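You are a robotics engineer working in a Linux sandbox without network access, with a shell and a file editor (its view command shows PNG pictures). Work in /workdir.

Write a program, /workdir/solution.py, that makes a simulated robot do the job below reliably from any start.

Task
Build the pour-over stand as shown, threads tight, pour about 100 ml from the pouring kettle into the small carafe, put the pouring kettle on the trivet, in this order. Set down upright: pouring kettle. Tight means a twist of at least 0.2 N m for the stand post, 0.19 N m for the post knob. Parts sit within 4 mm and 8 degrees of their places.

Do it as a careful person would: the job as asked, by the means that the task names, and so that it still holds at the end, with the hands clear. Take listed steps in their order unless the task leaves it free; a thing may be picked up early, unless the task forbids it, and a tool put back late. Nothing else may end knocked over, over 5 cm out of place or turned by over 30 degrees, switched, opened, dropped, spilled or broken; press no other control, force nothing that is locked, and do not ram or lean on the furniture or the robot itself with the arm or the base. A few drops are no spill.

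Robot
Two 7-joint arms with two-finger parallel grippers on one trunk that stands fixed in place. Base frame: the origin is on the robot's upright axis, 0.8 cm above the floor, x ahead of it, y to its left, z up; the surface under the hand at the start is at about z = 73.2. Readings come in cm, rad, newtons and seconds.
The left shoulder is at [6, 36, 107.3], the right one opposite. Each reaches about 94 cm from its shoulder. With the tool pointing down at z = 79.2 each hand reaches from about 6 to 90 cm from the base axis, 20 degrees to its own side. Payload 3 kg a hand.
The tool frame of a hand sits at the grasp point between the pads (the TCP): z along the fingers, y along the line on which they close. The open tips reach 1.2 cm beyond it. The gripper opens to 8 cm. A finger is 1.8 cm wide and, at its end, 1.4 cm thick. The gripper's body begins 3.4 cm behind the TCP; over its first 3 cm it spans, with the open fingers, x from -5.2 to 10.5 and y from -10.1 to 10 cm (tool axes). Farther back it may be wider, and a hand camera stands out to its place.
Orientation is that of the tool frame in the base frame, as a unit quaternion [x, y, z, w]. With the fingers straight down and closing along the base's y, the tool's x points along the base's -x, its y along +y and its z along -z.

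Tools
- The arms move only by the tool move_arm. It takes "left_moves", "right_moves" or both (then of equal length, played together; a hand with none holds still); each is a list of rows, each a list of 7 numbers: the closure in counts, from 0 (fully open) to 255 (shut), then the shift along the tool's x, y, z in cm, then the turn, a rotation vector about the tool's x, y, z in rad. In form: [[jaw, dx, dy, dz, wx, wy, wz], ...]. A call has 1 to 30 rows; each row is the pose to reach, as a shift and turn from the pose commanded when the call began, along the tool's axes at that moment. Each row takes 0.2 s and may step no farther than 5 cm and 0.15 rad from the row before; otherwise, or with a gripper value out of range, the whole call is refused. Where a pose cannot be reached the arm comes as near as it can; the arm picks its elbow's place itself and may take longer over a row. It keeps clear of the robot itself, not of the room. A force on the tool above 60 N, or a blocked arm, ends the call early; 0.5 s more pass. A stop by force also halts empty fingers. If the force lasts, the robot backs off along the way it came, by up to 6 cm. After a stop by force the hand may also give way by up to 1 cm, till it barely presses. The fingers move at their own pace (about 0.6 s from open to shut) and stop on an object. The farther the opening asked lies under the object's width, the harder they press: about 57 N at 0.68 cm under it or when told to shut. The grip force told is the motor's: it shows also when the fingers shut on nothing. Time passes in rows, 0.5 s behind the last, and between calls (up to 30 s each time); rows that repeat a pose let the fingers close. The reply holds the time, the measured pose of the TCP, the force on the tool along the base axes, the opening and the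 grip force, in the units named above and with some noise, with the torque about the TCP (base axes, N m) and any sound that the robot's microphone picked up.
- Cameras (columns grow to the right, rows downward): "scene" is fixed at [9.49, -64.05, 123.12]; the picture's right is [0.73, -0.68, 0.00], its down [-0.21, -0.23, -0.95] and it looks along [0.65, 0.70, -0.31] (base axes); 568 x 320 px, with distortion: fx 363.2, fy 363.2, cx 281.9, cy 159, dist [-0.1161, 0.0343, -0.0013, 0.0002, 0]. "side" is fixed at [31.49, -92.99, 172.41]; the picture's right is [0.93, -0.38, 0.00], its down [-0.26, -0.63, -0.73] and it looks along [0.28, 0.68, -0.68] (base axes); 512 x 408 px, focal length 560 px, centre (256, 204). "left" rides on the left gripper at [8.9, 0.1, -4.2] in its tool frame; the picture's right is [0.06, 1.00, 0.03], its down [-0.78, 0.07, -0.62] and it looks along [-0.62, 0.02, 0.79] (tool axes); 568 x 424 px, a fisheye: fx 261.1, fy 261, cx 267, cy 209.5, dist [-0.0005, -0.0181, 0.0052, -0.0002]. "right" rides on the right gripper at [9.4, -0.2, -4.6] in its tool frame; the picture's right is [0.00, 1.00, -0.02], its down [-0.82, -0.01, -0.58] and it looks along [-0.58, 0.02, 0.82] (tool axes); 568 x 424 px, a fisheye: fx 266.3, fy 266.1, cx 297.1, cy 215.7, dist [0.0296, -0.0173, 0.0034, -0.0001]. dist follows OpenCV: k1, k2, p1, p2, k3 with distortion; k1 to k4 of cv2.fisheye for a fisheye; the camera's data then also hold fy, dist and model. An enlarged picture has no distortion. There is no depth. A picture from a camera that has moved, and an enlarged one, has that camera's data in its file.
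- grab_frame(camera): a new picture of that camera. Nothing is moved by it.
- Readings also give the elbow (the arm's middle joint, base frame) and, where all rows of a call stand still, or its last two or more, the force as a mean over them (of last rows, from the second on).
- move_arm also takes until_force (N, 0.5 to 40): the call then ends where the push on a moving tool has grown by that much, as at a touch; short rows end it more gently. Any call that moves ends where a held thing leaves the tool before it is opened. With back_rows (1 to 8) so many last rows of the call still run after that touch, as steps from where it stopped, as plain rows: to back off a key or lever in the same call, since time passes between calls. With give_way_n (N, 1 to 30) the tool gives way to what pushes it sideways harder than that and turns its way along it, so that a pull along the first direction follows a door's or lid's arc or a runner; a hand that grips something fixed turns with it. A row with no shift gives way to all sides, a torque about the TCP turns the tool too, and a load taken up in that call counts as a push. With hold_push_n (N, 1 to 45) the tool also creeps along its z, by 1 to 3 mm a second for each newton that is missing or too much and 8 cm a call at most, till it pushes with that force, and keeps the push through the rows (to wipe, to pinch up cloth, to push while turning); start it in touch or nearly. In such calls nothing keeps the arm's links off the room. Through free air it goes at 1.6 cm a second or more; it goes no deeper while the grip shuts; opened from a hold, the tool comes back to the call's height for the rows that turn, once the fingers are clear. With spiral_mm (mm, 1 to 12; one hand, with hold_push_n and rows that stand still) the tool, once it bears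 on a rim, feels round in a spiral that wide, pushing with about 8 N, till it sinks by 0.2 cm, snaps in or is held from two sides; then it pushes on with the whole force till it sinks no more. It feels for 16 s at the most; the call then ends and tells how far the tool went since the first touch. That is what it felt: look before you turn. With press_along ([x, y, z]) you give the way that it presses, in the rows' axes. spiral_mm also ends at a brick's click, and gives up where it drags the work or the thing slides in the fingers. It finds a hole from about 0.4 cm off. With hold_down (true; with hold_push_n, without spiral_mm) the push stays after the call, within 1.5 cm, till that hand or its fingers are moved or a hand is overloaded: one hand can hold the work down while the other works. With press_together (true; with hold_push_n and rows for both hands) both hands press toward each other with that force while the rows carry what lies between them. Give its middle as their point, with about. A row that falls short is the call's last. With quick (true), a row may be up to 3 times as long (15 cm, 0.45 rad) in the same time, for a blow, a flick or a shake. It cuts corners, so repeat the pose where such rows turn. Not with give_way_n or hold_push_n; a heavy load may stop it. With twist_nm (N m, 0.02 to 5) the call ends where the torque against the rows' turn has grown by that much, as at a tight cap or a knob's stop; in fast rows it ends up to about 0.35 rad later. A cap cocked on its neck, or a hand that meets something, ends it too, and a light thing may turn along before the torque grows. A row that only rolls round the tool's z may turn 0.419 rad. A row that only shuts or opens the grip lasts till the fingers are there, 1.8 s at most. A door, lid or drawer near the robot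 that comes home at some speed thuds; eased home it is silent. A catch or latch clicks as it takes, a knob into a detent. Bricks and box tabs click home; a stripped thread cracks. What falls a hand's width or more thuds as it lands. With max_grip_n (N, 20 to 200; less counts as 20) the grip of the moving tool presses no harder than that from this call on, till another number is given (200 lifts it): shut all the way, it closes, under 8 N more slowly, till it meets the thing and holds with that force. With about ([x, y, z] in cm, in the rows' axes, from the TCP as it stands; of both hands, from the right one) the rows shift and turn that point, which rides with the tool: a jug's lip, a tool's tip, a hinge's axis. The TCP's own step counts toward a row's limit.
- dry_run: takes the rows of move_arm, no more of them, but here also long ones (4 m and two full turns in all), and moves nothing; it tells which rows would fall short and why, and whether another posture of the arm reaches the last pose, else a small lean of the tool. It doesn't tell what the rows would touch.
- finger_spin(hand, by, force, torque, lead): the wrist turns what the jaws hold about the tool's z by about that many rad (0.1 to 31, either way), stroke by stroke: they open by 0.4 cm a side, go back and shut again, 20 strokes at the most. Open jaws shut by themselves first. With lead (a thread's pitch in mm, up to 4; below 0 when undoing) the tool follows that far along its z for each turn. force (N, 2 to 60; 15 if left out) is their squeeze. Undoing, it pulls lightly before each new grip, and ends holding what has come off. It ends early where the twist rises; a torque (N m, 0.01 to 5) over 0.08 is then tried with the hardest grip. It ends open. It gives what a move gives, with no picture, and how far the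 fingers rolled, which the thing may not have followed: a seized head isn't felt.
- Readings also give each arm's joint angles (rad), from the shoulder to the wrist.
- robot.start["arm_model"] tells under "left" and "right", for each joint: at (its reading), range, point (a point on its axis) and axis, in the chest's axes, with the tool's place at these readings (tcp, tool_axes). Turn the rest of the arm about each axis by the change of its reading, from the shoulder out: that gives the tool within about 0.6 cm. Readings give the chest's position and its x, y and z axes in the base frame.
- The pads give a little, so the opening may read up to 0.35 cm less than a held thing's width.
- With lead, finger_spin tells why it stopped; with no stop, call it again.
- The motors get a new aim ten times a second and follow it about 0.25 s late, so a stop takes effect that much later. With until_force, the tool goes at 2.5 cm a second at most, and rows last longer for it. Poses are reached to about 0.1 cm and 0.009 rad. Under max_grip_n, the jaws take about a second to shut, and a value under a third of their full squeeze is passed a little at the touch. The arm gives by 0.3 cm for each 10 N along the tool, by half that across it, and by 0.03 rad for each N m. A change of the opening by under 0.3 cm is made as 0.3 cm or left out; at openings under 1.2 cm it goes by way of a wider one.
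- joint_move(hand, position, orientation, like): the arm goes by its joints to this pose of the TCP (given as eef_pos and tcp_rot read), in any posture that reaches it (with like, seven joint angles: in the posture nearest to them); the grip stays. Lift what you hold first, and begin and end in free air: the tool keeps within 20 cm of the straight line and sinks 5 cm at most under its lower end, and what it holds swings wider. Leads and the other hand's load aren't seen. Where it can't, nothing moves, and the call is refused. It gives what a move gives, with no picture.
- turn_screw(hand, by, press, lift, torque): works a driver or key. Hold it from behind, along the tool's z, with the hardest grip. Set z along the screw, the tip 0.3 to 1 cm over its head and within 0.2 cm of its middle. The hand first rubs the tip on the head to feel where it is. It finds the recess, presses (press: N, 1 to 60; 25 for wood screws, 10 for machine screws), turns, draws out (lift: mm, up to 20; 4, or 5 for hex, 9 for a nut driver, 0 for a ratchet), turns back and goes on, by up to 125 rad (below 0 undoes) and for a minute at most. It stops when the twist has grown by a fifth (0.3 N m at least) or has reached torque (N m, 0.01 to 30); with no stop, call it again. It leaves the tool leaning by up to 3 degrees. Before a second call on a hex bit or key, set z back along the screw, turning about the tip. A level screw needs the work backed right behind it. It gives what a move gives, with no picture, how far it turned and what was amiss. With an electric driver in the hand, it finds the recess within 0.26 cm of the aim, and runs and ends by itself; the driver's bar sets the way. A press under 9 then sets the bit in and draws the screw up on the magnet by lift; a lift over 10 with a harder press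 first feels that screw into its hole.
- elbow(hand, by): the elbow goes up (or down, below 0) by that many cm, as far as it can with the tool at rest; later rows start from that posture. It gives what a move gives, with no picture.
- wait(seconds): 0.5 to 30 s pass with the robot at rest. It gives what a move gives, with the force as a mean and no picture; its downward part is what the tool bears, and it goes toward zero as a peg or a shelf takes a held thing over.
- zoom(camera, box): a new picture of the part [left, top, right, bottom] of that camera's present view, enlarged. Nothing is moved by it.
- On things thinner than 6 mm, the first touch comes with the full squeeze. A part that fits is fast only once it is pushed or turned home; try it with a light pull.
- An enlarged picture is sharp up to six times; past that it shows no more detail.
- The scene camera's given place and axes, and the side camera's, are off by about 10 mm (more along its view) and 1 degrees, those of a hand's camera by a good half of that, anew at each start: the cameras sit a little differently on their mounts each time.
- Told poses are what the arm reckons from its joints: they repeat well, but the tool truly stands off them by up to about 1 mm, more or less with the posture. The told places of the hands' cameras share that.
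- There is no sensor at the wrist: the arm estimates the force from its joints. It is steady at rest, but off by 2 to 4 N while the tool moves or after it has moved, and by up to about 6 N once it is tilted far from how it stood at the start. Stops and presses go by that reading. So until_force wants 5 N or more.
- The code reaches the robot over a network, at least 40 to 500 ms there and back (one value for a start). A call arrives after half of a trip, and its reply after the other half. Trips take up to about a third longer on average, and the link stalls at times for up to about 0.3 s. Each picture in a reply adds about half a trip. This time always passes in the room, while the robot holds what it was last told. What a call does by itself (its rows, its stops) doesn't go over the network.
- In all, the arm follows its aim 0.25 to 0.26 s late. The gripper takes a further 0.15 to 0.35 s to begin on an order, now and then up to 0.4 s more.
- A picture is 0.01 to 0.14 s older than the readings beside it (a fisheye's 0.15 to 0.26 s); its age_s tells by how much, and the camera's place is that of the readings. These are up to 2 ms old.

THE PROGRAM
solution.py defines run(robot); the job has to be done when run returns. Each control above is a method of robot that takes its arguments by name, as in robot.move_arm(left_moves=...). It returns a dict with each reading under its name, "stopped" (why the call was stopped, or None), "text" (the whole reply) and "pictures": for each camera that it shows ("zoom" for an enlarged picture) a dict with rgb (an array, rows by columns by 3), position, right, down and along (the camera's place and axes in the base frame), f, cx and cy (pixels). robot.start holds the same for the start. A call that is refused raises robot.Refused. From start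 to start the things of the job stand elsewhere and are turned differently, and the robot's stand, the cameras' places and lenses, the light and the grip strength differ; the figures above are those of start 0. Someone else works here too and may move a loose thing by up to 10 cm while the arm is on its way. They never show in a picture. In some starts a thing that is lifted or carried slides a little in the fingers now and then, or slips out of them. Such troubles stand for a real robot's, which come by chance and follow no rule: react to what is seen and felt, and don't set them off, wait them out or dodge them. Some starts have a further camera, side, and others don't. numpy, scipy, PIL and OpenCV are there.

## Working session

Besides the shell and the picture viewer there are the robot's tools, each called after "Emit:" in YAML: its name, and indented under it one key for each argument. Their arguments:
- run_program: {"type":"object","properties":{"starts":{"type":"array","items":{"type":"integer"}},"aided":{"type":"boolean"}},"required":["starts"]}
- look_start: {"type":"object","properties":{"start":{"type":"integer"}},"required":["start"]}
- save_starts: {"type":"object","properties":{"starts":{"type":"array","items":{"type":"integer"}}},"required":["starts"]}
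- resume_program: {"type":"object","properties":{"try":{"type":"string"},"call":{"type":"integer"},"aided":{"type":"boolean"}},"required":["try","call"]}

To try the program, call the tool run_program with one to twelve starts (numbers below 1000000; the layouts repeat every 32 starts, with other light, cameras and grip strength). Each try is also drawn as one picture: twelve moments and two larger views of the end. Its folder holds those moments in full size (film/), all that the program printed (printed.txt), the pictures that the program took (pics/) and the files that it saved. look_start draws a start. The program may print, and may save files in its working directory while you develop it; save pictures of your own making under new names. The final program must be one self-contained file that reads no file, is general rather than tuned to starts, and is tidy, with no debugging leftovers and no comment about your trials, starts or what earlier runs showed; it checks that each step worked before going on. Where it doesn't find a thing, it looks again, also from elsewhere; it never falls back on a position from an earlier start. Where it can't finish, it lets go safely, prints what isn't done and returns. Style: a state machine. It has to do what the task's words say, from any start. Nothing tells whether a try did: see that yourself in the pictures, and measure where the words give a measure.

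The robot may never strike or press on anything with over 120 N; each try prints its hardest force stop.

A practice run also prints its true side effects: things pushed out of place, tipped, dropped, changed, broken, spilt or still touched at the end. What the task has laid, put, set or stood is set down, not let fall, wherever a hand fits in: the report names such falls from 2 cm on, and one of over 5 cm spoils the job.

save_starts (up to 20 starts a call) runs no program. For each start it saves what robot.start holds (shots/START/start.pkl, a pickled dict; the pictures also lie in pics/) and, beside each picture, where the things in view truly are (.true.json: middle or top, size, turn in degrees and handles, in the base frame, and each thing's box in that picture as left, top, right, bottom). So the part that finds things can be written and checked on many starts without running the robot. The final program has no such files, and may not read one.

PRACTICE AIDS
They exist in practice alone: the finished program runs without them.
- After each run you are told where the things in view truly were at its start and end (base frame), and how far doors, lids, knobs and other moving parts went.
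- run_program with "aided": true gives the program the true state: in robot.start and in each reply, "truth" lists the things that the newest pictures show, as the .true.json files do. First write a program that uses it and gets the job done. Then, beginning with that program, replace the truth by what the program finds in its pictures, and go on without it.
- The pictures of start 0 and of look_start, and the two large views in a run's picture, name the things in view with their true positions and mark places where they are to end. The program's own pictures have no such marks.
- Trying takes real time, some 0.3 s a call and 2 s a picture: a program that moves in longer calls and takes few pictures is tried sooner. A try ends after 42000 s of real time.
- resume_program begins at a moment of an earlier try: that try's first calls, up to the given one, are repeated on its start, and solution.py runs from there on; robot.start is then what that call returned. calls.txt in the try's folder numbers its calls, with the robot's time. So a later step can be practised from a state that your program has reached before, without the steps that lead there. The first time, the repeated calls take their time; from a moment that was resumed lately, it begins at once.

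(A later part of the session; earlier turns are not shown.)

```bash
cd /workdir && cat src/d_vision.py src/e_kinematics.py
```

```text
from c_things import *


# ---------------------------------------------------------------- pictures

OPPONENT = np.array([[1 / 3, 1 / 3, 1 / 3], [1, -1, 0], [0.5, 0.5, -1]], np.float32)


def camera_pose(shot):
    return frame(shot["position"], shot["along"], shot["right"])


def through_lens(shot, points):
    """Pixels of points given in the camera's frame."""
    flat = points[..., :2] / np.maximum(points[..., 2:], 1e-3)
    if shot.get("model") == "fisheye":
        radius = norm(points[..., :2]) + 1e-9
        angle = np.arctan2(radius, points[..., 2])
        flat = points[..., :2] * (angle * np.polyval([*shot["dist"][::-1], 1], angle ** 2) / radius)[..., None]
    return flat * [shot["f"], shot.get("fy", shot["f"])] + [shot["cx"], shot["cy"]]


def read(image, pixels):
    flat = np.resize(pixels.astype(np.float32), (pixels.size // 2048 + 1, 1024, 2))
    values = cv2.remap(image, np.clip(flat, -9, 9000), None, cv2.INTER_LINEAR, borderMode=cv2.BORDER_REPLICATE)
    return values.reshape(-1, image.shape[2])[:pixels.size // 2].reshape(pixels.shape[:-1] + image.shape[2:])


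def ramp(value, zero, one):
    return np.clip((value - zero) / (one - zero), 0, 1)


class Camera:
    """A hand's camera: where it is said to sit on the tool, where it does sit, and how it sees the table."""

    def __init__(self, shot, tool):
        self.shot, self.table_colour = shot, None
        self.told = self.mount = inverse(tool) @ camera_pose(shot)

    def box(self, tool, points):
        """The square part of the view that holds the points, or None if they are out of view."""
        pixels = through_lens(self.shot, apply(inverse(tool @ self.mount), points))
        size = self.shot["rgb"].shape[1::-1]
        low, high = np.clip(pixels.min(0), 0, size), np.clip(pixels.max(0), 0, size)
        return [int(v) for v in (*low, *high)] if min(high - low) > 8 else None


class Picture:
    def __init__(self, shot, camera, gap):
        self.shot, self.camera, self.gap, self.made = shot, camera, gap, {}
        self.tool = camera_pose(shot) @ inverse(camera.told)

    @property
    def eye(self):
        return place(self.tool @ self.camera.mount)

    def project(self, points):
        return through_lens(self.shot, apply(inverse(self.tool @ self.camera.mount), points))

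    def pixel(self, points):
        """The size of a pixel at these points."""
        local = apply(inverse(self.tool @ self.camera.mount), points)
        far = norm(local) if self.shot.get("model") else np.maximum(local[..., 2], 0.6 * norm(local))
        return np.median(far) / self.shot["f"]

    def holds(self, points):
        pixels = self.project(points)
        return np.all((pixels > 2) & (pixels < np.array(self.shot["rgb"].shape[1::-1]) - 3), -1)

    def shows(self, points):
        """Which points lie in the picture and not behind the hand's own body or fingers."""
        eye = place(self.camera.mount)
        ray = apply(inverse(self.tool), points) - eye
        seen = self.holds(points) & (unit(ray) @ self.camera.mount[:3, 2] > 0.52)
        for x in (1.05, 0, -1.05):
            share = (x - eye[0]) / np.minimum(ray[..., 0], -1e-6)
            out, z = abs(eye[1] + ray[..., 1] * share) - self.gap / 2, eye[2] + ray[..., 2] * share
            finger = (out > ramp(z, -0.8, -1.0) - 0.12) & (out < 1.4 + 1.1 * ramp(z, -0.4, -2.1))
            seen &= (share > 1) | (z > 1.3) | ((z > -3.0) & ~finger)
        return seen

    def colours(self, blur):
        """Lightness, redness and yellowness on a log scale, blurred by about that many pixels."""
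        key = "colours", round(2 * np.log2(max(blur, 0.7)))
        if key not in self.made:
            logs = np.log(self.shot["rgb"].astype(np.float32) + 20) @ OPPONENT.T
            self.made[key] = cv2.GaussianBlur(logs, (0, 0), 2 ** (key[1] / 2))
        return self.made[key]

    def edge_field(self, width):
        """The way that edges run, as a vector of the doubled angle, spread over about that many pixels."""
        key = "edges", round(2 * np.log2(max(width, 1)))
        if key not in self.made:
            width = 2 ** (key[1] / 2)
            dy, dx = np.gradient(self.colours(width / 4), axis=(0, 1))
            tensor = np.stack([(dx * dx - dy * dy).sum(-1), (2 * dx * dy).sum(-1), (dx * dx + dy * dy).sum(-1)], -1)
            tensor = cv2.GaussianBlur(tensor / np.sqrt(tensor[..., 2:] + 1e-6), (0, 0), width / 1.6)
            self.made[key] = tensor[..., :2] / (tensor[..., 2:] + 0.04 / width)
        return self.made[key]

    def edginess(self, points, tangents, slack):
        """From -1 to 1, how much the picture has edges along the tangents within the slack (cm) of the points."""
        pixels = self.project(points)
        run = unit(self.project(points + 0.1 * tangents) - pixels)
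        field = read(self.edge_field(slack / self.pixel(points)), pixels)
        return field[..., 0] * (run[..., 1] ** 2 - run[..., 0] ** 2) - 2 * field[..., 1] * run[..., 0] * run[..., 1]

    def match(self, points, tangents, reach):
        """For contour points: the way across, how far that way the best edge lies, and how clear it is."""
        across = unit(np.cross(points - self.eye, tangents))
        along = unit(np.cross(across, points - self.eye))
        pixel = self.pixel(points)
        reach = max(reach, 2.5 * pixel)
        step = reach / 7
        offsets = np.arange(-9, 10) * step
        blur = max(0.7, 0.5 * step / pixel)
        strips = points + along * np.array([-2, 0, 2])[:, None, None, None] * blur * pixel + across * offsets[:, None, None]
        colours = read(self.colours(blur), self.project(strips))
        jump = norm(np.gradient(colours.mean(0), axis=0)) * 2.5 * blur * pixel / step
        drift = norm(colours[2] - colours[0]) * 0.6
        clarity = jump ** 2 / (jump ** 2 + 6 * drift ** 2 + 0.035 ** 2)
        peak = (jump[1:-1] > jump[:-2]) & (jump[1:-1] >= jump[2:])
        merit = (clarity * np.sqrt(jump) * np.exp(-(offsets[:, None] / reach) ** 2))[1:-1] * peak
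        best, each = merit.argmax(0) + 1, np.arange(len(points))
        before, top, after = (jump[best + k, each] for k in (-1, 0, 1))
        offset = offsets[best] + step * np.clip(0.5 * (after - before) / (2 * top - before - after + 1e-9), -0.5, 0.5)
        return across, offset, clarity[best, each] * peak.any(0)

    def tones(self, points):
        """From 0 to 1, how much the colour at each point is of each tone."""
        light, red, yellow = np.moveaxis(read(self.colours(0.12 / self.pixel(points)), self.project(points)), -1, 0)
        table = self.camera.table_colour
        light, pale = light - table[0], ramp(yellow / table[2], 0.8, 0.55)
        return np.stack([0 * light, ramp(light, 0.0, -0.25) * pale, ramp(light, -0.25, 0.1) * pale,
                         ramp(light, -0.05, -0.3) * ramp(red - table[1], -0.05, 0.05) * ramp(yellow / table[2], 0.25, 0.45),
                         ramp(light, -0.7, -0.4) * (1 - pale), ramp(red, 0.02, -0.1),
                         ramp(yellow / table[2], 0.97, 0.85) * ramp(light, -0.6, -0.35) * ramp(light, 0.35, 0.2)], -1)


# ---------------------------------------------------------------- fitting shapes to pictures

def in_sight(picture, points, covers):
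    seen = picture.shows(points)
    for shape, at in covers:
        back = inverse(at)
        seen[seen] = ~shape.hides(apply(back, points[seen] + 0.7 * unit(picture.eye - points[seen])), apply(back, picture.eye))
    return seen


def sight_edges(picture, shape, at, reach, covers):
    """The shape's contour points in sight, with the way across, the offset and clarity of their edges, and weights."""
    points, tangents, weight = shape.contour(apply(inverse(at), picture.eye))
    points, tangents = apply(at, points), tangents @ at[:3, :3].T
    weight = weight * norm(np.cross(unit(points - picture.eye), tangents))
    seen = in_sight(picture, points, covers)
    if seen.sum() < 8:
        return None
    return points[seen], *picture.match(points[seen], tangents[seen], reach), weight[seen]


def levers(points, across, axes):
    """How a small shift and turn in the given frame moves the points across their edges."""
    points, across = apply(inverse(axes), points), across @ axes[:3, :3]
    return np.concatenate([across, np.cross(points, across)], -1)


def nudge(change):
    return pose(change[:3]) @ turn(*change[3:])


def robust_solve(rows, spread_of, so_far):
    """The change that best explains the (levers, offsets, weights, tolerance) rows, within the given spreads."""
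    lever, offset, weight, tolerance = (np.concatenate(v) for v in zip(*rows))
    stiffness, change = 1 / np.maximum(spread_of, 1e-5) ** 2, np.zeros(len(so_far))
    for widen in (2, 1.5, 1, 1, 1):
        trust = weight / (1 + ((offset - lever @ change) / (widen * tolerance)) ** 2) ** 2
        change = np.linalg.solve(lever.T @ (lever * trust[:, None]) + np.diag(stiffness),
                                 lever.T @ (trust * offset) - stiffness * so_far)
    return change


def fit(shape, at, pictures, freedom, covers=(), axes=None, reaches=(0.8, 0.4, 0.2, 0.12)):
    """The pose near the given one whose contours best meet the pictures' edges; freedom is its spread in the axes."""
    axes, moved = pose(apply(at, shape.middle)) if axes is None else axes, np.zeros(6)
    relative = inverse(axes) @ at
    for reach in reaches:
        rows = []
        for picture in pictures:
            if edges := sight_edges(picture, shape, axes @ relative, reach, covers):
                points, across, offset, clarity, weight = edges
                pixel = picture.pixel(points)
                rows.append((levers(points, across, axes), offset, weight * clarity / (0.1 + pixel) ** 2,
                             np.full(len(points), max(0.5 * reach, pixel))))
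        if rows:
            change = robust_solve(rows, np.array(freedom), moved)
            axes, moved = axes @ nudge(change), moved + change
    return axes @ relative


def support(shape, at, pictures, covers=()):
    """The shares of the shape's contours and of its tones that the pictures bear out, or None if it is out of sight."""
    met, whole, toned = 0, 0, []
    for picture in pictures:
        if edges := sight_edges(picture, shape, at, 0.2, covers):
            points, _, offset, clarity, weight = edges
            met += weight @ (ramp(clarity, 0.15, 0.65) * ramp(abs(offset) - picture.pixel(points), 0.14, 0.04))
            whole += weight.sum()
            points, tones = shape.patches(apply(inverse(at), picture.eye))
            points = apply(at, points)
            seen = in_sight(picture, points, covers)
            if seen.any():
                toned.extend(picture.tones(points[seen])[np.arange(seen.sum()), tones[seen]])
    return (met / whole, np.mean(toned or 1)) if whole else None


def calibrate(finger_pictures, shape=None, at=None, pictures=()):
    """Sets the cameras' mounts by the look of their own fingers and of one thing, and gives that thing's pose."""
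    cameras = list(dict.fromkeys(picture.camera for picture in finger_pictures))
    spreads = np.concatenate([[1, 1, 1, 0.02, 0.02, 0.02] * len(cameras), [3, 3, 3, 0, 0, 0.2]])

    def row(picture, points, across, offset, weight, tolerance, of_thing=0):
        lever, first = np.zeros((len(points), len(spreads))), 6 * cameras.index(picture.camera)
        lever[:, first:first + 6], lever[:, -6:] = -levers(points, across, picture.tool), of_thing
        return lever, offset, weight, np.full(len(points), tolerance)

    for reach in (0.2, 0.15, 0.1, 0.07, 0.07):
        rows = []
        for picture in finger_pictures:
            points, tangents, _ = finger_wire(picture.gap).edges
            points, tangents = apply(picture.tool, points), tangents @ picture.tool[:3, :3].T
            across, offset, clarity = picture.match(points, tangents, reach)
            rows.append(row(picture, points, across, offset, clarity * picture.holds(points) / 0.03 ** 2, 0.5 * reach))
        for picture in pictures:
            if edges := sight_edges(picture, shape, at, 4 * reach, ()):
                points, across, offset, clarity, weight = edges
                rows.append(row(picture, points, across, offset, weight * clarity / 0.3 ** 2, 2 * reach,
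                                levers(points, across, at)))
        change = robust_solve(rows, spreads, 0 * spreads).reshape(-1, 6)
        for camera, its_change in zip(cameras, change):
            camera.mount = nudge(its_change) @ camera.mount
        at = at if shape is None else at @ nudge(change[-1])
    return at


def rough_mount(finger_pictures):
    """Shifts a camera's mount till its fingers lie about where its pictures show them."""
    shifts = np.mgrid[-1.5:1.6:0.25, -1.2:1.3:0.12, -1.5:1.6:0.12].reshape(3, -1).T
    score = 0
    for picture in finger_pictures:
        points, tangents, _ = (v[::3] for v in finger_wire(picture.gap).edges)
        held = picture.holds(apply(picture.tool, points))
        score += picture.edginess(apply(picture.tool, points[held] - shifts[:, None]),
                                  tangents[held] @ picture.tool[:3, :3].T, 0.14).sum(1)
    camera = finger_pictures[0].camera
    camera.mount = pose(shifts[np.argmax(score)]) @ camera.mount


class Sweep:
    """Looks for shapes all over a part of the table, by maps of edges and tones at each height."""

    def __init__(self, pictures, low, high, floor, step=0.4, slack=0.5):
        self.pictures, self.step, self.slack, self.levels = pictures, step, slack, {}
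        self.grid = np.moveaxis(np.mgrid[low[0]:high[0]:step, low[1]:high[1]:step, floor:floor + 1:2][..., 0], 0, -1)

    def level(self, height):
        if height not in self.levels:
            points, total, count = self.grid + UP * height, np.zeros(self.grid.shape[:2] + (9,)), 0.3
            for picture in self.pictures:
                seen = picture.shows(points)
                if seen.any():
                    ways = [picture.edginess(points[seen], heading(k * np.pi / 4), self.slack) for k in range(4)]
                    total[seen] += np.c_[(ways[0] - ways[2]) / 2, (ways[1] - ways[3]) / 2, picture.tones(points[seen])]
                    count += seen[..., None]
            self.levels[height] = np.moveaxis(total / count, -1, 0).astype(np.float32)
        return self.levels[height]

    def _gather(self, points, channels, weights):
        total = np.zeros(self.grid.shape[:2], np.float32)
        for point, channel, weight in zip(points, channels, weights):
            i, j = np.round(point[:2] / self.step).astype(int)
            source = self.level(round(point[2]))[channel, max(i, 0):i if i < 0 else None, max(j, 0):j if j < 0 else None]
            total[max(-i, 0):-i if i > 0 else None, max(-j, 0):-j if j > 0 else None] += np.float32(weight) * source
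        return total

    def find(self, shape, rest, yaws, count):
        """The likeliest poses of a shape that lies as in the rest pose, turned by one of the yaws."""
        above = apply(inverse(rest), UP * 300)
        points, tangents, weight = shape.contour(above)
        some = np.searchsorted(np.cumsum(weight), (np.arange(70) + 0.5) / 70 * weight.sum())
        spots, tones = shape.patches(above)
        few = slice(None, None, len(spots) // 30 + 1)
        scores = []
        for at in turn(z=yaws) @ rest:
            run = tangents[some] @ at[:3, :3].T
            score = self._gather(np.tile(apply(at, points[some]), (2, 1)), np.repeat([0, 1], 70),
                                 np.r_[run[:, 0] ** 2 - run[:, 1] ** 2, 2 * run[:, 0] * run[:, 1]] / 70)
            if len(spots):
                score *= 0.3 + self._gather(apply(at, spots[few]), tones[few] + 2, np.ones(30)) / len(spots[few])
            scores.append(score)
        scores = np.array(scores)
        best = np.argpartition(-scores, 2000, None)[:2000]
        found = []
        for k, i, j in zip(*np.unravel_index(best[np.argsort(-scores.flat[best])], scores.shape)):
            if len(found) < count and all(norm(self.grid[i, j] - p) > 2 or abs(wrap(yaws[k] - y)) > 0.6 for p, y in found):
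                found.append((self.grid[i, j], yaws[k]))
        return [pose(p) @ turn(z=y) @ rest for p, y in found]


def water_levels(picture, empty, carafe):
    """Volumes (ml), and for each how well a calm surface at its level shows in the picture but not in the empty one."""
    heights = np.arange(0.35, 8, 0.04)
    radii = np.interp(heights, *np.transpose(CARAFE_INSIDE[-2::-1])[::-1])
    toward = picture.eye - place(carafe)
    arc = heading(np.arctan2(toward[1], toward[0]) + np.linspace(-1.1, 1.1, 31)) * radii[:, None, None]
    middles = place(carafe) + UP * heights[:, None, None]

    def drop(source, points):
        below, above = (read(source.colours(0.04 / source.pixel(points)), source.project(points + UP * z)) for z in (-0.1, 0.1))
        return (below - above) @ [1, 0, 1]

    near = drop(picture, middles + arc) - np.maximum(drop(empty, middles + arc), 0)
    far = abs(drop(picture, middles - arc) - drop(empty, middles - arc))
    merit = ramp(near, 0.02, 0.16).mean(1) * (0.4 + 0.6 * ramp(far, 0.02, 0.12).mean(1))
    return np.cumsum(np.pi * radii ** 2 * 0.04), merit
from d_vision import *


# ---------------------------------------------------------------- the robot

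STRETCHED = 0.6


def filled(low, high, radius, margin=0.0):
    """Balls (x, y, z, radius) that fill a box."""
    ticks = [np.linspace(a + radius, b - radius, int((b - a - 2 * radius) / (1.3 * radius) + 1.9)) for a, b in zip(low, high)]
    return np.stack(np.meshgrid(*ticks, radius + margin), -1).reshape(-1, 4)


FINGER = np.concatenate([filled((-0.9, 0, -0.9), (0.9, 1.43, 1.2), 0.5), filled((-1.05, 1.0, -3.4), (1.05, 2.55, -1.0), 0.75)])
PALM = np.concatenate([filled((-3.1, -10.2, -10.8), (3.1, 10.2, -3.4), 1.9, 0.5),
                       filled((-5.2, -1.6, -8.1), (-2.0, 1.6, -4.4), 1.6, 0.6),
                       filled((3.0, -1.6, -8.6), (11.8, 1.6, -3.5), 1.6, 0.6)])
HAND_BULK = np.array([(0, 0, -26, 5.5), (0, 0, -20, 5.5), (0, 0, -14, 5.5), (0, 0, -7, 5), (0, -6, -7, 4.7), (0, 6, -7, 4.7),
                      (9, 0, -6, 2.9), (0, 0, -1, 2.5)])
FOREARM = np.array([(38, 0, 9), (30, 0, 6.5), (23, 0, 6.5), (16, 5, 6), (8, 8, 5.3), (0, 8, 5.5), (8, 0, 5), (0, 0, 6)])


def hand_balls(gap):
    """Balls that fill the fingers and then the palm, in the tool's frame."""
    finger = FINGER + [0, gap / 2, 0, 0]
    return np.concatenate([finger, finger * [1, -1, 1, 1], PALM])


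class Chain:
    """One arm's joints, from the robot's arm model. Works on many postures at once."""

    def __init__(self, start, side):
        model = start["arm_model"][side]
        chest = pose(start["chest position"], np.transpose(start["chest axes"]))
        self.home = np.array(model["at"])
        self.low, self.high = np.transpose(model["range"])
        self.points = apply(chest, model["point"])
        self.axes = unit(model["axis"]) @ chest[:3, :3].T
        self.tool = chest @ frame(model["tcp"], model["tool_axes"][2], model["tool_axes"][0])
        self.cross = np.array([np.cross(np.eye(3), axis) for axis in self.axes])

    def forward(self, q):
        """The tool's pose, and a point on each joint's axis with that axis."""
        rotation, offset = np.tile(np.eye(3), (len(q), 1, 1)), np.zeros((len(q), 3))
        points, axes = np.empty((2, len(q), 7, 3))
        for j, cross in enumerate(self.cross):
            angle = (q[:, j] - self.home[j])[:, None, None]
            points[:, j], axes[:, j] = rotation @ self.points[j] + offset, rotation @ self.axes[j]
            rotation = rotation @ (np.eye(3) + np.sin(angle) * cross + (1 - np.cos(angle)) * (cross @ cross))
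            offset = points[:, j] - rotation @ self.points[j]
        return pose(offset, rotation) @ self.tool, points, axes

    def bulk(self, q):
        """Middles and radii of coarse balls round the forearm and then the hand."""
        tools, points, axes = self.forward(q)
        forearm = points[:, 4:5] + FOREARM[:, :2] @ axes[:, 4:6]
        return np.concatenate([forearm, apply(tools, HAND_BULK[:, :3])], 1), np.r_[FOREARM[:, 2], HAND_BULK[:, 3]]

    def step(self, q, goals, damping=1e-4, drift=None):
        """The least joint motion toward the goals (as the robot's own solver takes it), and the error before it."""
        tools, points, axes = self.forward(q)
        error = np.concatenate([(place(goals) - place(tools)) / 100, rotvec(goals @ inverse(tools))], -1)[..., None]
        across = np.concatenate([np.cross(axes, place(tools)[:, None] - points) / 100, axes], -1)
        jacobian = np.swapaxes(across, 1, 2)
        drift = np.zeros(q.shape + (1,)) if drift is None else drift[..., None]
        change = (across @ np.linalg.solve(jacobian @ across + damping * np.eye(6), error - jacobian @ drift) + drift)[..., 0]
        return change * np.minimum(1, 0.5 / (norm(change)[:, None] + 1e-9)), norm(error[:, :3, 0]) * 100 + norm(error[:, 3:, 0]) * 10

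    def slack(self, q):
        """How far each posture is from a joint's end or from a stretched arm."""
        return np.minimum(np.minimum(q - self.low, self.high - q).min(-1), q[..., 3] - STRETCHED)

    def track(self, q, goals, rounds=4):
        """The postures after short straight moves to the goals, and their slack (below 0 if they don't arrive)."""
        for _ in range(rounds):
            change, miss = self.step(q, goals)
            q = q + change
        return q, np.where(miss < 0.3, self.slack(q), -1)

    def solve(self, goals, rounds=24):
        """Several postures for each goal that keep off the joints' ends, and their slack."""
        seeds = np.array([(0, 0.2, 0, 1.8, 0, 1.2, 0.7), (0, 0.2, 0, 1.8, 0, 1.2, -2.2), (0.3, 0.4, 0, 1.9, -1.7, 1.0, 0.7),
                          (0.3, 0.4, 0, 1.9, -1.7, 1.0, -2.2), (-0.3, 0.4, 0, 1.9, 1.7, 1.0, 0.7), (-0.3, 0.4, 0, 1.9, 1.7, 1.0, -2.2)])
        q, goals = np.tile(seeds, (len(goals), 1)), np.repeat(goals, len(seeds), 0)
        away = place(goals) - self.points[0]
        q[:, 0] += self.axes[0, 2] * np.arctan2(away[:, 1], away[:, 0])
        low = np.where(np.arange(7) == 3, STRETCHED, self.low)
        for _ in range(rounds):
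            drift = np.maximum(self.low + 0.7 - q, 0) - np.maximum(q - self.high + 0.7, 0)
            drift[:, 2] -= 0.2 * q[:, 2]
            q = np.clip(q + self.step(q, goals, 2e-3, 0.5 * drift)[0], low, self.high)
        q, slack = self.track(q, goals, 3)
        return q.reshape(-1, len(seeds), 7), slack.reshape(-1, len(seeds))


class Trouble(Exception):
    """A step did not work out; lost names the things that have to be looked for anew."""

    def __init__(self, message, *lost):
        super().__init__(message)
        self.lost = lost


class Hand:
    """One arm of the robot with its gripper and camera, and what it holds."""

    def __init__(self, robot, side):
        self.robot, self.side, self.chain = robot, side, Chain(robot.start, side)
        self.outward = np.sign(self.chain.points[0, 1])
        self.held = self.hold = self.way_out = None
        self.note(robot.start)
        self.camera = Camera(robot.start["pictures"][side], self.tool)
        self.jaw = 0

    def note(self, reply):
        """Takes in the readings of a reply, and gives the reason why its call was stopped."""
        self.reply = reply
        self.tool = pose(self.reading("eef_pos"), Rotation.from_quat(self.reading("tcp_rot")).as_matrix())
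        self.q, self.gap = np.array(self.reading("joint angles")), self.reading("finger_gap")
        return reply.get("stopped")

    def reading(self, name):
        return self.reply[f"{self.side}_{name}"]

    def play(self, steps, **options):
        rows = [[self.jaw, *row] for row in np.c_[place(steps), rotvec(steps)].tolist()]
        return self.note(self.robot.move_arm(**{f"{self.side}_moves": rows}, **options))

    def stay(self, rows, **options):
        return self.play(shift(np.zeros(rows)), **options)

    def grip(self, opening, force=200):
        self.jaw = round(255 * (1 - opening / 8))
        self.stay(1, max_grip_n=force)

    def follow(self, waypoints, pace, **options):
        """Goes smoothly through the poses, at that share of the top speed. Gives the reason for a stop."""
        way = np.array([self.tool, *waypoints])
        far, angle = apart(way[:-1], way[1:])
        marks = np.r_[0, np.cumsum(np.maximum(far / 5, angle / 0.15) / pace + 1e-6)]
        calls = int(marks[-1] / 17) + 1
        rows = int(marks[-1] / calls * np.pi / 2) + 1
        eased = (1 - np.cos(np.pi * np.minimum(np.arange(1, rows + 3) / rows, 1))) / 2
        start = way[0]
        for call in range(calls):
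            index = np.interp((call + eased) / calls * marks[-1], marks, np.arange(len(way)))
            i = np.minimum(index.astype(int), len(way) - 2)
            poses = blend(way[i], way[i + 1], (index - i)[:, None])
            if stopped := self.play(inverse(start) @ poses, **options):
                return stopped
            start = poses[-1]
        return None

    def glide(self, waypoints, pace, **options):
        """Follows the poses through free air, and makes sure of arriving."""
        stopped = self.follow(waypoints, pace, **options)
        far, angle = apart(self.tool, waypoints[-1])
        if stopped or far > 1.2 or angle > 0.06:
            raise Trouble(f"the {self.side} hand did not arrive: {stopped or 'out of reach'}")

    def swing(self, q, tool):
        """Goes by the joints to the tool's pose, in this posture."""
        orientation = Rotation.from_matrix(tool[:3, :3]).as_quat()
        if stopped := self.note(self.robot.joint_move(hand=self.side, position=place(tool).tolist(),
                                                      orientation=orientation.tolist(), like=q.tolist())):
            raise Trouble(f"the {self.side} hand did not arrive: {stopped}")

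    def spin(self, angle, torque):
        """Screws the held thing by that angle at most, and tells whether it resisted with the torque."""
        stopped = self.note(self.robot.finger_spin(hand=self.side, by=angle, force=30, torque=torque,
                                                   lead=float(np.copysign(THREAD_LEAD, angle))))
        self.jaw = round(255 * (1 - self.gap / 8))
        if stopped and "twist" not in stopped:
            raise Trouble(f"screwing failed: {stopped}")
        return bool(stopped)

    def weigh(self, seconds):
        """The downward force on the resting tool, as millilitres of water."""
        self.note(self.robot.wait(seconds=seconds))
        return -self.reading("mean force")[2] / 0.00981

    def look(self, points=None):
        """A picture enlarged round the points, or the camera's whole view."""
        box = None if points is None else self.camera.box(self.tool, points)
        if box is None:
            return Picture(self.robot.grab_frame(camera=self.side)["pictures"][self.side], self.camera, self.gap)
        return Picture(self.robot.zoom(camera=self.side, box=box)["pictures"]["zoom"], self.camera, self.gap)
```

```bash
cd /workdir && cat src/f_scene.py src/g_planner.py
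```

```text
from e_kinematics import *


# ---------------------------------------------------------------- where things are

LYING_POST = shift(-9, 0, 1.9) @ turn(y=np.radians(93))
LOOSE = ["kettle", "trivet", "dripper", "brass arm", "post", "cork pad", "carafe", "knob"]


def wedge_distance(points, right_end, left_end):
    """Distance from a leaflet that leans back from its front edge at x = 0."""
    x, y, z = np.moveaxis(points, -1, 0)
    return np.max([0.47 * z - 0.88 * x, z - 26.5, right_end - y, y - left_end], 0)


class Scene:
    """The poses of the room and of the things that rest in it."""

    def __init__(self):
        self.shapes, self.poses, self.built = build_shapes(), {}, ["base"]
        self.clutter = np.zeros((0, 3))

    @property
    def table(self):
        return self.poses["room"][2, 3]

    def solids(self, *but):
        return [(self.shapes[name], at) for name, at in self.poses.items()
                if name not in but and isinstance(self.shapes[name], Shape)]

    def move(self, name, at):
        """Sets a thing's pose; all that is built goes along with a part of the stand."""
        for other in self.built if name in self.built else ():
            if other != name:
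                self.poses[other] = at @ inverse(self.poses[name]) @ self.poses[other]
        self.poses[name] = at

    def seat(self, name):
        return self.poses[PARTS[name].parent] @ PARTS[name].seat

    def clearance(self, middles, radii, but=()):
        """For each set of balls (sets, balls, 3), the least distance from the furniture and the things, up to 5 cm."""
        room = apply(inverse(self.poses["room"]), middles)
        beside_leaflet = apply(inverse(self.poses["room"]) @ self.poses["leaflet"], [0, -21, 0])[1]
        least = np.min([box_distance(room, [5.5, 4.9, -80], [70, 200, 16.9]), box_distance(room, [36, 4.9, 0], [70, 200, 38]),
                        68 - room[..., 0], wedge_distance(room - [40, 0, 0], -200, beside_leaflet),
                        wedge_distance(apply(inverse(self.poses["leaflet"]), middles), -21, 21)], 0)
        least = np.minimum((least - radii).min(1) - 0.5, 5)
        low, high = middles.min(1), middles.max(1)
        for shape, at in self.solids(*but):
            near = box_distance(apply(at, shape.middle), low, high) < shape.radius + np.max(radii) + least
            gaps = shape.distance(apply(inverse(at), middles[near])) - radii
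            least[near] = np.minimum(least[near], gaps.min(1))
        return least

    def free_places(self, name):
        """Upright poses on the bare table where a thing can be put down for a while: (places, turns, 4, 4)."""
        shape = self.shapes[name]
        spots = apply(self.poses["room"], np.mgrid[4:32:1.5, -70:-6:1.5, 0:1].reshape(3, -1).T)
        room = np.minimum(apply(inverse(self.poses["room"]), spots)[:, 0] + 1.5, 12)
        for points in [apply(at, other.hull) for other, at in self.solids(name)] + [self.clutter]:
            room = np.minimum(room, norm(spots[:, None, :2] - points[:, :2]).min(1, initial=12))
        merit = np.where(room > max((shape.high - shape.low)[:2]) * 0.3 + 2.5, room - 0.1 * norm(spots[:, :2] - [56, 0]), -np.inf)
        chosen = []
        while len(chosen) < 4 and np.isfinite(merit.max()):
            chosen.append(spots[merit.argmax()])
            merit[norm(spots - chosen[-1]) < 12] = -np.inf
        return pose(np.reshape(chosen, (-1, 1, 3))) @ all_round(12) @ shift(-shape.middle[0])

    def stands_free(self, name, poses):
        """Which of these poses have the thing clear of all others, with its foot on the bare table."""
        hull = self.shapes[name].hull
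        foot = apply(poses, hull[hull[:, 2] < 0.5])
        bare = np.array([norm(points[:, None, :2] - self.clutter[:, :2]).min(initial=9) > 1 for points in foot], bool)
        on_table = apply(inverse(self.poses["room"]), foot)[..., 0].min(1) > 1
        return bare & on_table & (self.clearance(apply(poses, hull), 0, [name]) > 1.5)

    def note_clutter(self, pictures):
        """Marks where the table is covered by something that is no thing of the job."""
        spots = apply(self.poses["room"], np.mgrid[1.5:38, -80:-1.5, 0:1].reshape(3, -1).T)
        votes = np.zeros(len(spots))
        for picture in pictures:
            seen = in_sight(picture, spots, self.solids()) & (self.clearance(spots[:, None], 0) > 1.5)
            if seen.any():
                votes[seen] += 0.4 - picture.tones(spots[seen])[:, WARM]
        self.clutter = spots[votes > 0.5]

    def overlaps(self, name, at):
        points = apply(at, self.shapes[name].hull)
        return np.mean(self.clearance(points[:, None], 0, self.built if name in self.built else [name]) < 0.25) > 0.05

    def likeness(self, name, at, pictures, covers):
        """How well the pictures bear the pose out, with 1 for just well enough; None if it is out of sight."""
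        shares = support(self.shapes[name], at, pictures, covers)
        if shares is None:
            return None
        return shares[0] / 0.45 if name == "carafe" else shares[0] * ramp(shares[1], -0.5, 0.3) / 0.66

    def refit(self, name, at, pictures, covers, reaches=(0.8, 0.4, 0.2, 0.12)):
        """A resting thing's pose, made to fit the pictures."""
        lying = abs(at[2, 2]) < 0.9
        turns = lying or name in ("base", "kettle") or (name == "brass arm" and name not in self.built)
        axes = frame(apply(at, self.shapes[name].middle), UP, at[:3, 2 if lying else 0])
        freedom = (2, 2, 0.3 * lying, 0, 0.05 * lying, 0.2 * turns)
        return fit(self.shapes[name], at, pictures, freedom, covers, axes, reaches)

    def search(self, names, pictures, middle, span):
        """Looks for the things within the span of a point, and gives the names of those that it doesn't find."""
        sweep, missing = Sweep(pictures, middle - span, middle + span, self.table), list(names)
        for name in names:
            covers = self.solids(*(other for other in missing if other != "base" or name == "base"))
            turns = np.arange(60) * np.pi / 30
            rests = [(np.eye(4), turns if name in ("base", "kettle", "brass arm") else np.zeros(1))]
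            rests += [(LYING_POST, turns)] * (name == "post")
            found = [self.refit(name, at, pictures, covers) for rest in rests for at in sweep.find(self.shapes[name], *rest, 6)]
            merit = [0 if self.overlaps(name, at) else self.likeness(name, at, pictures, covers) or 0 for at in found]
            if max(merit) >= 1:
                self.move(name, found[np.argmax(merit)])
                missing.remove(name)
        return missing

    def find_room(self, pictures, middle):
        """Finds the base near a point at about the table's height, and then the table's corner and the leaflet."""
        spots = middle + np.mgrid[-12:16, -25:15, 0:1].reshape(3, -1).T
        for picture in pictures:
            colours = read(picture.colours(1), picture.project(spots[picture.shows(spots)]))
            picture.camera.table_colour = np.median(colours[colours[:, 2] > np.median(colours[:, 2])], 0)
        found = {}
        for name, span, yaws in (("base", 48, np.arange(48) * np.pi / 24), ("room", 70, np.arange(-0.5, 0.5, 0.035)),
                                 ("leaflet", 70, np.arange(-0.6, 0.6, 0.035))):
            shape, sweep = self.shapes[name], Sweep(pictures, middle - span, middle + span, middle[2], 0.8, 1.1)
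            poses = [fit(shape, at, pictures, (3, 3, name == "base", 0, 0, 0.15), reaches=(1.8, 0.9, 0.5, 0.3))
                     for at in sweep.find(shape, np.eye(4), yaws, 4)]
            merit = [self.likeness(name, at, pictures, ()) or 0 for at in poses]
            dev("room", name=name, merit=merit)  # DEV
            if max(merit) < 0.9:
                raise Trouble(f"the {name} was not found")
            found[name] = poses[np.argmax(merit)]
            middle = place(found["base"])
        self.poses = found

    def refit_room(self, pictures):
        for name in ("room", "leaflet"):
            self.poses[name][2, 3] = self.poses["base"][2, 3]
            self.poses[name] = fit(self.shapes[name], self.poses[name], pictures, (1, 1, 0, 0, 0, 0.03), reaches=(1, 0.5))
from f_scene import *


# ---------------------------------------------------------------- planning

BACK_OFF, LIFT, CARRY_HEIGHT, MOST_TILT = 7.0, 4.0, 24.5, np.radians(44)
SPOUT_TIP = np.array([SPOUT[-1][0], 0, SPOUT[-1][1]])


def strain(clearance, slack):
    """The cost of working with this much room (cm) and joint slack (rad); infinite where there is too little."""
    clearance, slack = np.minimum(clearance, 3) - 0.15, np.minimum(slack, 0.6) - 0.03
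    return np.where((clearance > 0) & (slack > 0), 1 / (abs(clearance) + 0.1) + 0.25 / (abs(slack) + 0.02), np.inf)


def rise_over(name):
    """How high above its seat a thing is brought before it is set in."""
    return PARTS[name].thread + PARTS[name].entry + 3.2


class Planner:
    """Chooses grasps, postures, viewpoints and ways that keep clear of everything."""

    def __init__(self, scene, hands):
        self.scene, self.hands = scene, hands

    def other(self, hand):
        return self.hands[hand is self.hands[0]]

    def hand_room(self, tools, gap, but=()):
        """The hand's clearance at these poses; the finger tips may come close to the table."""
        balls, room = hand_balls(gap), [np.zeros(0)]
        for i in range(0, len(tools), 400):
            middles = apply(tools[i:i + 400], balls[:, :3])
            height = middles[..., 2] - balls[:, 3] - self.scene.table
            height[:, :-len(PALM)] += 1.5 * (height[:, :-len(PALM)] > 0.2)
            room.append(np.minimum(height.min(1), self.scene.clearance(middles, balls[:, 3], but)))
        return np.concatenate(room)

    def load_room(self, name, poses, but=()):
        hull = self.scene.shapes[name].hull
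        points = apply(poses, hull[thin_out(hull, 1.6)])
        return np.minimum(points[..., 2].min(1) - self.scene.table, self.scene.clearance(points, 0.3, [name, *but]))

    def arm_room(self, hand, q, alone=False):
        """The arm's clearance from the room, from the robot's body and, unless it is alone, from the other arm."""
        middles, radii = hand.chain.bulk(q)
        arm, size = middles[:, :len(FOREARM) + 3], radii[:len(FOREARM) + 3] + 0.5
        room = [self.scene.clearance(arm, size), (arm[..., 2] - size).min(1) - self.scene.table,
                (box_distance(middles[:, 2:], [-20, -44, 0], [15, 44, 118]) - radii[2:]).min(1)]
        if not alone:
            other = self.other(hand)
            (theirs,), sizes = other.chain.bulk(other.q[None])
            if other.held:
                hull = self.scene.shapes[other.held].hull
                load = apply(other.tool @ other.hold, hull[thin_out(hull, 6)])
                theirs, sizes = np.r_[theirs, load], np.r_[sizes, np.ones(len(load))]
            room.append((norm(middles[:, :, None] - theirs) - radii[:, None] - sizes).min((1, 2)) / 2)
        return np.min(room, 0)

    def reach(self, hand, tools, gap, but=(), rise=0.0, back=0.0, alone=True):
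        """Costs and postures (tools, tries) of being at these poses, with a way up and a way back from each."""
        legs = [shift(z=up * share) @ tools @ shift(z=-out * share)
                for up, out in ((rise, 0), (0, back)) if up or out for share in (0.4, 1)]
        room = self.hand_room(tools, gap, but)
        for leg in legs:
            room[room > 0.15] = np.minimum(room[room > 0.15], self.hand_room(leg[room > 0.15], gap, but))
        near = (room > 0.15) & (norm(apply(tools, [0, 0, -21]) - hand.chain.points[0]) < 82)
        cost, postures = np.full((len(tools), 6), np.inf), np.zeros((len(tools), 6, 7))
        if near.any():
            postures[near], slack = hand.chain.solve(tools[near])
            i, k = np.nonzero(slack > 0.03)
            i, slack = np.flatnonzero(near)[i], slack[i, k]
            if len(i):
                q = postures[i, k]
                for leg in legs[1::2]:
                    slack = np.minimum(slack, hand.chain.track(q, leg[i], 5)[1])
                twist = 0.15 * abs(q[:, [2, 4]]).sum(1) + 0.03 * norm(q - hand.q)
                cost[i, k] = strain(np.minimum(room[i], self.arm_room(hand, q, alone)), slack) + twist
        return cost, postures

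    def handle(self, hand, name, poses, grasps, placing):
        """Costs and postures (grasps, poses, tries) of taking a thing up from these poses, or of setting it down there."""
        part = PARTS[name]
        tools = (poses @ grasps[:, None]).reshape(-1, 4, 4)
        but, rise = ([name, part.parent], rise_over(name)) if placing else ([name], LIFT)
        cost, postures = self.reach(hand, tools, part.opening, but, rise, BACK_OFF)
        return cost.reshape(len(grasps), len(poses), -1), postures.reshape(len(grasps), len(poses), -1, 7)

    def pouring(self, yaws, tilt):
        """The kettle's poses at this tilt, with the spout's tip as low over the dripper's middle as it can be."""
        tilted = turn(y=tilt) @ pose(-SPOUT_TIP)
        points = apply(tilted, self.scene.shapes["kettle"].hull)
        height = max(0.9 - points[norm(points[:, :2]) < 5.3, 2].min(), 2.0)
        return pose(place(self.scene.seat("dripper")) + UP * (DRIPPER_TOP + height)) @ turn(z=yaws) @ tilted

    def level_ways(self, hand, postures, starts, grasps, goals, pour, extra=0.0):
        """The best way to carry the kettle upright from one of the starts to one of the goals, and to pour or let go.
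        Gives its cost, the numbers of its start and goal, and the tool's poses up to a place over the goal."""
        s, g, long_way = (v.ravel() for v in np.mgrid[:len(starts), :len(goals), :2])
        swing = wrap(yaw_of(goals[g]) - yaw_of(starts[s]))
        swing -= 2 * np.pi * np.sign(swing) * long_way
        s, g, swing = s[abs(swing) < 4.5], g[abs(swing) < 4.5], swing[abs(swing) < 4.5]
        first = shift(z=np.maximum(self.scene.table + LIFT - starts[s, 2, 3], 0)) @ starts[s] @ grasps[s]
        last = shift(z=0.0 if pour else LIFT) @ goals[g] @ grasps[s]
        high = [shift(z=self.scene.table + CARRY_HEIGHT - (end @ inverse(grasps[s]))[:, 2, 3]) @ end for end in (first, last)]
        high = [pose(unit((hand.chain.points[0] - place(top)) * [1, 1, 0]) * abs(top - end)[:, 2, 3:] * 0.25) @ top
                for top, end in zip(high, (first, last))]
        unturned = pose(place(high[1])) @ turn(z=-swing) @ pose(rotation=high[1][:, :3, :3])
        way = [blend(first, high[0], share) for share in np.linspace(0, 1, 5)]
        for share in np.linspace(0, 1, 13)[1:]:
            between = blend(high[0], unturned, share)
            way.append(pose(place(between)) @ turn(z=swing * share) @ pose(rotation=between[:, :3, :3]))
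        way += [blend(high[1], last, share) for share in np.linspace(0, 1, 5)[1:]]
        if pour:
            tail = [self.pouring(yaw_of(goals[g]), tilt) @ grasps[s] for tilt in np.linspace(0, MOST_TILT, 6)[1:]]
        else:
            tail = [goals[g] @ grasps[s] @ shift(z=-BACK_OFF * share) for share in (0, 0.5, 1)]
        tools = np.stack(way + tail, 1)
        q, slack = np.tile(postures[s, None], (1, tools.shape[1], 1)), np.ones(len(s))
        for k in range(tools.shape[1]):
            live = slack > 0.03
            if live.any():
                q[live, k], now = hand.chain.track(q[live, k - 1], tools[live, k], 3)
                slack[live] = np.minimum(slack[live], now)
        effort = 0.08 * norm(np.diff(q, axis=1)).sum(1) + np.broadcast_to(extra, (len(starts), len(goals)))[s, g]
        hope, best = strain(3, slack) + effort, (np.inf, 0, 0, None)
        for i in np.argsort(hope)[:250]:
            if hope[i] + 0.3 < best[0]:
                loads = tools[i] @ inverse(grasps[s[i]])
                room = min(self.hand_room(tools[i], PARTS["kettle"].opening, ["kettle"]).min(),
                           self.load_room("kettle", loads[:len(way) - 4 * pour]).min(), self.arm_room(hand, q[i], True).min(),
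                           self.load_room("kettle", loads, ["dripper"]).min() if pour else 3)
                if (cost := strain(room, slack[i]) + effort[i]) < best[0]:
                    best = cost, s[i], g[i], tools[i, :len(way)]
        return best

    def goals(self, name, pour):
        """The poses in which a thing may be brought to its place."""
        if pour:
            return self.pouring(np.arange(24) * np.pi / 12, 0.0)
        return shift(z=PARTS[name].thread) @ self.scene.seat(name) @ all_round(1 if name == "brass arm" else 24)

    def transfer(self, hand, name, taking, goals, extra, final, pour):
        """The cheapest way for a hand to bring a thing to one of the goals: cost, grasp, posture and the goal's number."""
        part, at = PARTS[name], self.scene.poses[name]
        cost, postures, turns = taking
        if name == "kettle":
            g, t, k = np.unravel_index(np.argsort(cost, None), cost.shape)
            unlike = np.sort(np.unique(np.c_[g, np.round(postures[g, t, k] / 2)], axis=0, return_index=True)[1])
            g, t, k = (v[unlike][np.isfinite(cost[g, t, k][unlike])][:20] for v in (g, t, k))
            total, i, goal, _ = self.level_ways(hand, postures[g, t, k], at @ turns[t], part.grasps[g], goals, pour,
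                                                cost[g, t, k, None] + extra)
            return total, part.grasps[g[i]], postures[g[i], t[i], k[i]], goal
        total = cost.min((1, 2))[:, None] + self.setting(hand, name, goals, final) + extra
        g, goal = np.unravel_index(total.argmin(), total.shape)
        t, k = np.unravel_index(cost[g].argmin(), cost.shape[1:])
        return total[g, goal], turns[t] @ part.grasps[g], postures[g, t, k], goal

    def setting(self, hand, name, goals, final):
        """The costs (grasps, goals) of setting a thing down."""
        part = PARTS[name]
        count = 1 if final and part.thread else len(part.grasps)
        cost = np.full((len(part.grasps), len(goals)), np.inf)
        cost[:count] = self.handle(hand, name, goals, part.grasps[:count], final)[0].min(2)
        return cost

    def grasp(self, name, pour, shunned):
        """How to take a thing: the hand, the grasp, the posture, and where to put it down to take it anew, if it must be."""
        part, at = PARTS[name], self.scene.poses[name]
        turns, taking = all_round(24 if part.round else 1), {}
        for hand in self.hands:
            cost, postures = self.handle(hand, name, at @ turns, part.grasps, False)
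            for its_hand, posture in shunned:
                cost += 3.0 * (its_hand is hand) * (norm(postures - posture) < 0.6)
            if np.isfinite(cost.min()):
                taking[hand] = cost + part.dislike[:, None, None], postures, turns
        goals = self.goals(name, pour)
        plans = [(*self.transfer(hand, name, taking[hand], goals, 0.0, True, pour)[:3], hand, None) for hand in taking]
        if plans and min(plan[0] for plan in plans) > 8 and len(places := self.scene.free_places(name)):
            stops = places.reshape(-1, 4, 4)
            onward = np.min([self.setting(hand, name, stops, False) + part.dislike[:, None]
                             + self.setting(hand, name, goals[::3], True).min(1)[:, None] for hand in self.hands], (0, 1))
            if part.round:
                onward = np.repeat(onward.reshape(places.shape[:2]).min(1), places.shape[1])
            onward[~self.scene.stands_free(name, stops)] = np.inf
            for hand in taking:
                *plan, stop = self.transfer(hand, name, taking[hand], stops, onward + 3, False, False)
                plans.append((*plan, hand, places[stop // places.shape[1]] if part.round else stops[stop:stop + 1]))
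        cost, grasp, posture, hand, stops = min(plans, key=lambda plan: plan[0], default=[np.inf] * 5)
        if not np.isfinite(cost):
            raise Trouble(f"no way was found to take the {name}", name)
        self.last_cost = cost  # DEV
        return hand, grasp, posture, stops

    def cheapest(self, cost, postures, tools, purpose):
        i, k = np.unravel_index(cost.argmin(), cost.shape)
        if not np.isfinite(cost[i, k]):
            raise Trouble(f"no way was found to {purpose}")
        self.last_cost = cost[i, k]  # DEV
        return tools[i], postures[i, k]

    def viewpoint(self, hand, target, distances, slopes, earlier=(), subject=()):
        """A tool pose and posture from which the camera sees the target freely, away from the earlier eyes."""
        far, slope, bearing, roll = (v.ravel() for v in np.meshgrid(
            distances, np.radians(slopes), np.arange(18) * np.pi / 9, np.arange(4) * np.pi / 2))
        gaze = heading(bearing) * np.cos(slope)[:, None] - UP * np.sin(slope)[:, None]
        eyes = target - gaze * far[:, None]
        tools = frame(eyes, gaze, UP) @ turn(z=roll) @ turn(y=0.4) @ pose(-place(hand.camera.mount))
        cost, postures = self.reach(hand, tools, 8, alone=False)
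        sight = self.scene.clearance(target + (eyes - target)[:, None] * np.linspace(0.15, 0.8, 14)[:, None], 0, subject)
        cost += 3 * ramp(sight, 4.5, 1)[:, None]
        for eye in earlier:
            cost += 2 * ramp(norm(unit(eye - target) + gaze), 0.6, 0)[:, None]
        return self.cheapest(cost, postures, tools, "look at the work")

    def backstop(self, hand):
        """A pose in which shut fingers bar the brass arm's ring from turning along with the knob."""
        bearing, slope, roll = (np.radians(v.ravel()) for v in np.meshgrid([-15, 0, 15, 30, 45], [3, 15, 27], range(-90, 91, 30)))
        tools = frame(0 * UP, heading(np.pi / 2 + bearing) * np.cos(slope)[:, None] - UP * np.sin(slope)[:, None], -UP) @ turn(z=roll)
        corners = apply(tools, [(x, y, 1.2) for x in (-0.7, 0.7) for y in (-1.3, 1.3)])
        ahead = heading(np.pi / 2 + bearing)
        tools = pose([SPAN, 0, 0.3] - ahead * (2.95 + np.sum(corners * ahead[:, None], -1).max(1))[:, None]
                     - UP * corners[..., 2].mean(1)[:, None] * 0.5) @ tools
        palm = apply(tools, PALM[:, :3])
        swept = (np.maximum(norm(palm[..., :2]) - 11.2, 6.5 - palm[..., 2]) - PALM[:, 3]).min(1)
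        tools = self.scene.seat("brass arm") @ tools
        cost, postures = self.reach(hand, tools, 0, ["brass arm"], back=BACK_OFF, alone=False)
        cost += (strain(swept + 1, 1) + abs(bearing - 0.2) + 0.5 * abs(roll))[:, None]
        return self.cheapest(cost, postures, tools, "steady the brass arm")

    def route(self, hand, goal):
        """Postures that lead to the goal posture by straight moves of the joints, through free air."""
        chain, ends = hand.chain, np.array([hand.q, goal])
        tools = chain.forward(ends)[0]
        inward = unit(([25, 0, 0] + 0.5 * chain.points[0] - place(tools)) * [1, 1, 0])
        nodes = [ends, [(turned, -0.3, 0, 1.8, 0, 1.5, ends[:, 6].mean()) for turned in (-0.5, 0, 0.5)]]
        for offset in (UP + 0.1 * inward, UP + inward, 0.3 * UP + inward, 0.5 * UP - tools[:, :3, 2]):
            q = ends
            for far in (6, 13, 20, 28):
                q, slack = chain.track(q, pose(unit(offset) * far) @ tools, 5)
                nodes.append(q[slack > 0.03])
        nodes = np.concatenate(nodes)

        def room(q):
            poses = chain.forward(q)[0]
            least = np.minimum(self.hand_room(poses, hand.gap), self.arm_room(hand, q))
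            return np.minimum(least, self.load_room(hand.held, poses @ hand.hold)) if hand.held else least

        def risk(a, b):
            length = abs(a - b) @ [70, 70, 50, 55, 25, 25, 12] + 1e-6
            q = a + (b - a) * np.linspace(0, 1, int(length / 3) + 3)[:, None]
            free, low = room(q), ramp(chain.forward(q)[0][:, 2, 3] - self.scene.table, 16, 8)
            if free.min() < min(1.0, free[0] - 0.1, free[-1] - 0.1):
                return np.inf
            return length * np.mean(0.12 * np.maximum(3.5 - free, 0) ** 2 + 0.1 * low)

        nodes = nodes[(room(nodes) > 1.0) | (np.arange(len(nodes)) < 2)]
        cost, known = 1.2 + 2 * norm(nodes[:, None] - nodes), set()
        while True:
            before = csgraph.dijkstra(cost, indices=0, return_predecessors=True)[1]
            if before[1] < 0:
                raise Trouble(f"no free way was found for the {hand.side} arm")
            path = [1]
            while path[0]:
                path.insert(0, before[path[0]])
            unknown = [(a, b) for a, b in zip(path, path[1:]) if (a, b) not in known]
            if not unknown:
                return nodes[path]
            for a, b in unknown:
                cost[a, b] += risk(nodes[a], nodes[b])
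                known.add((a, b))
```

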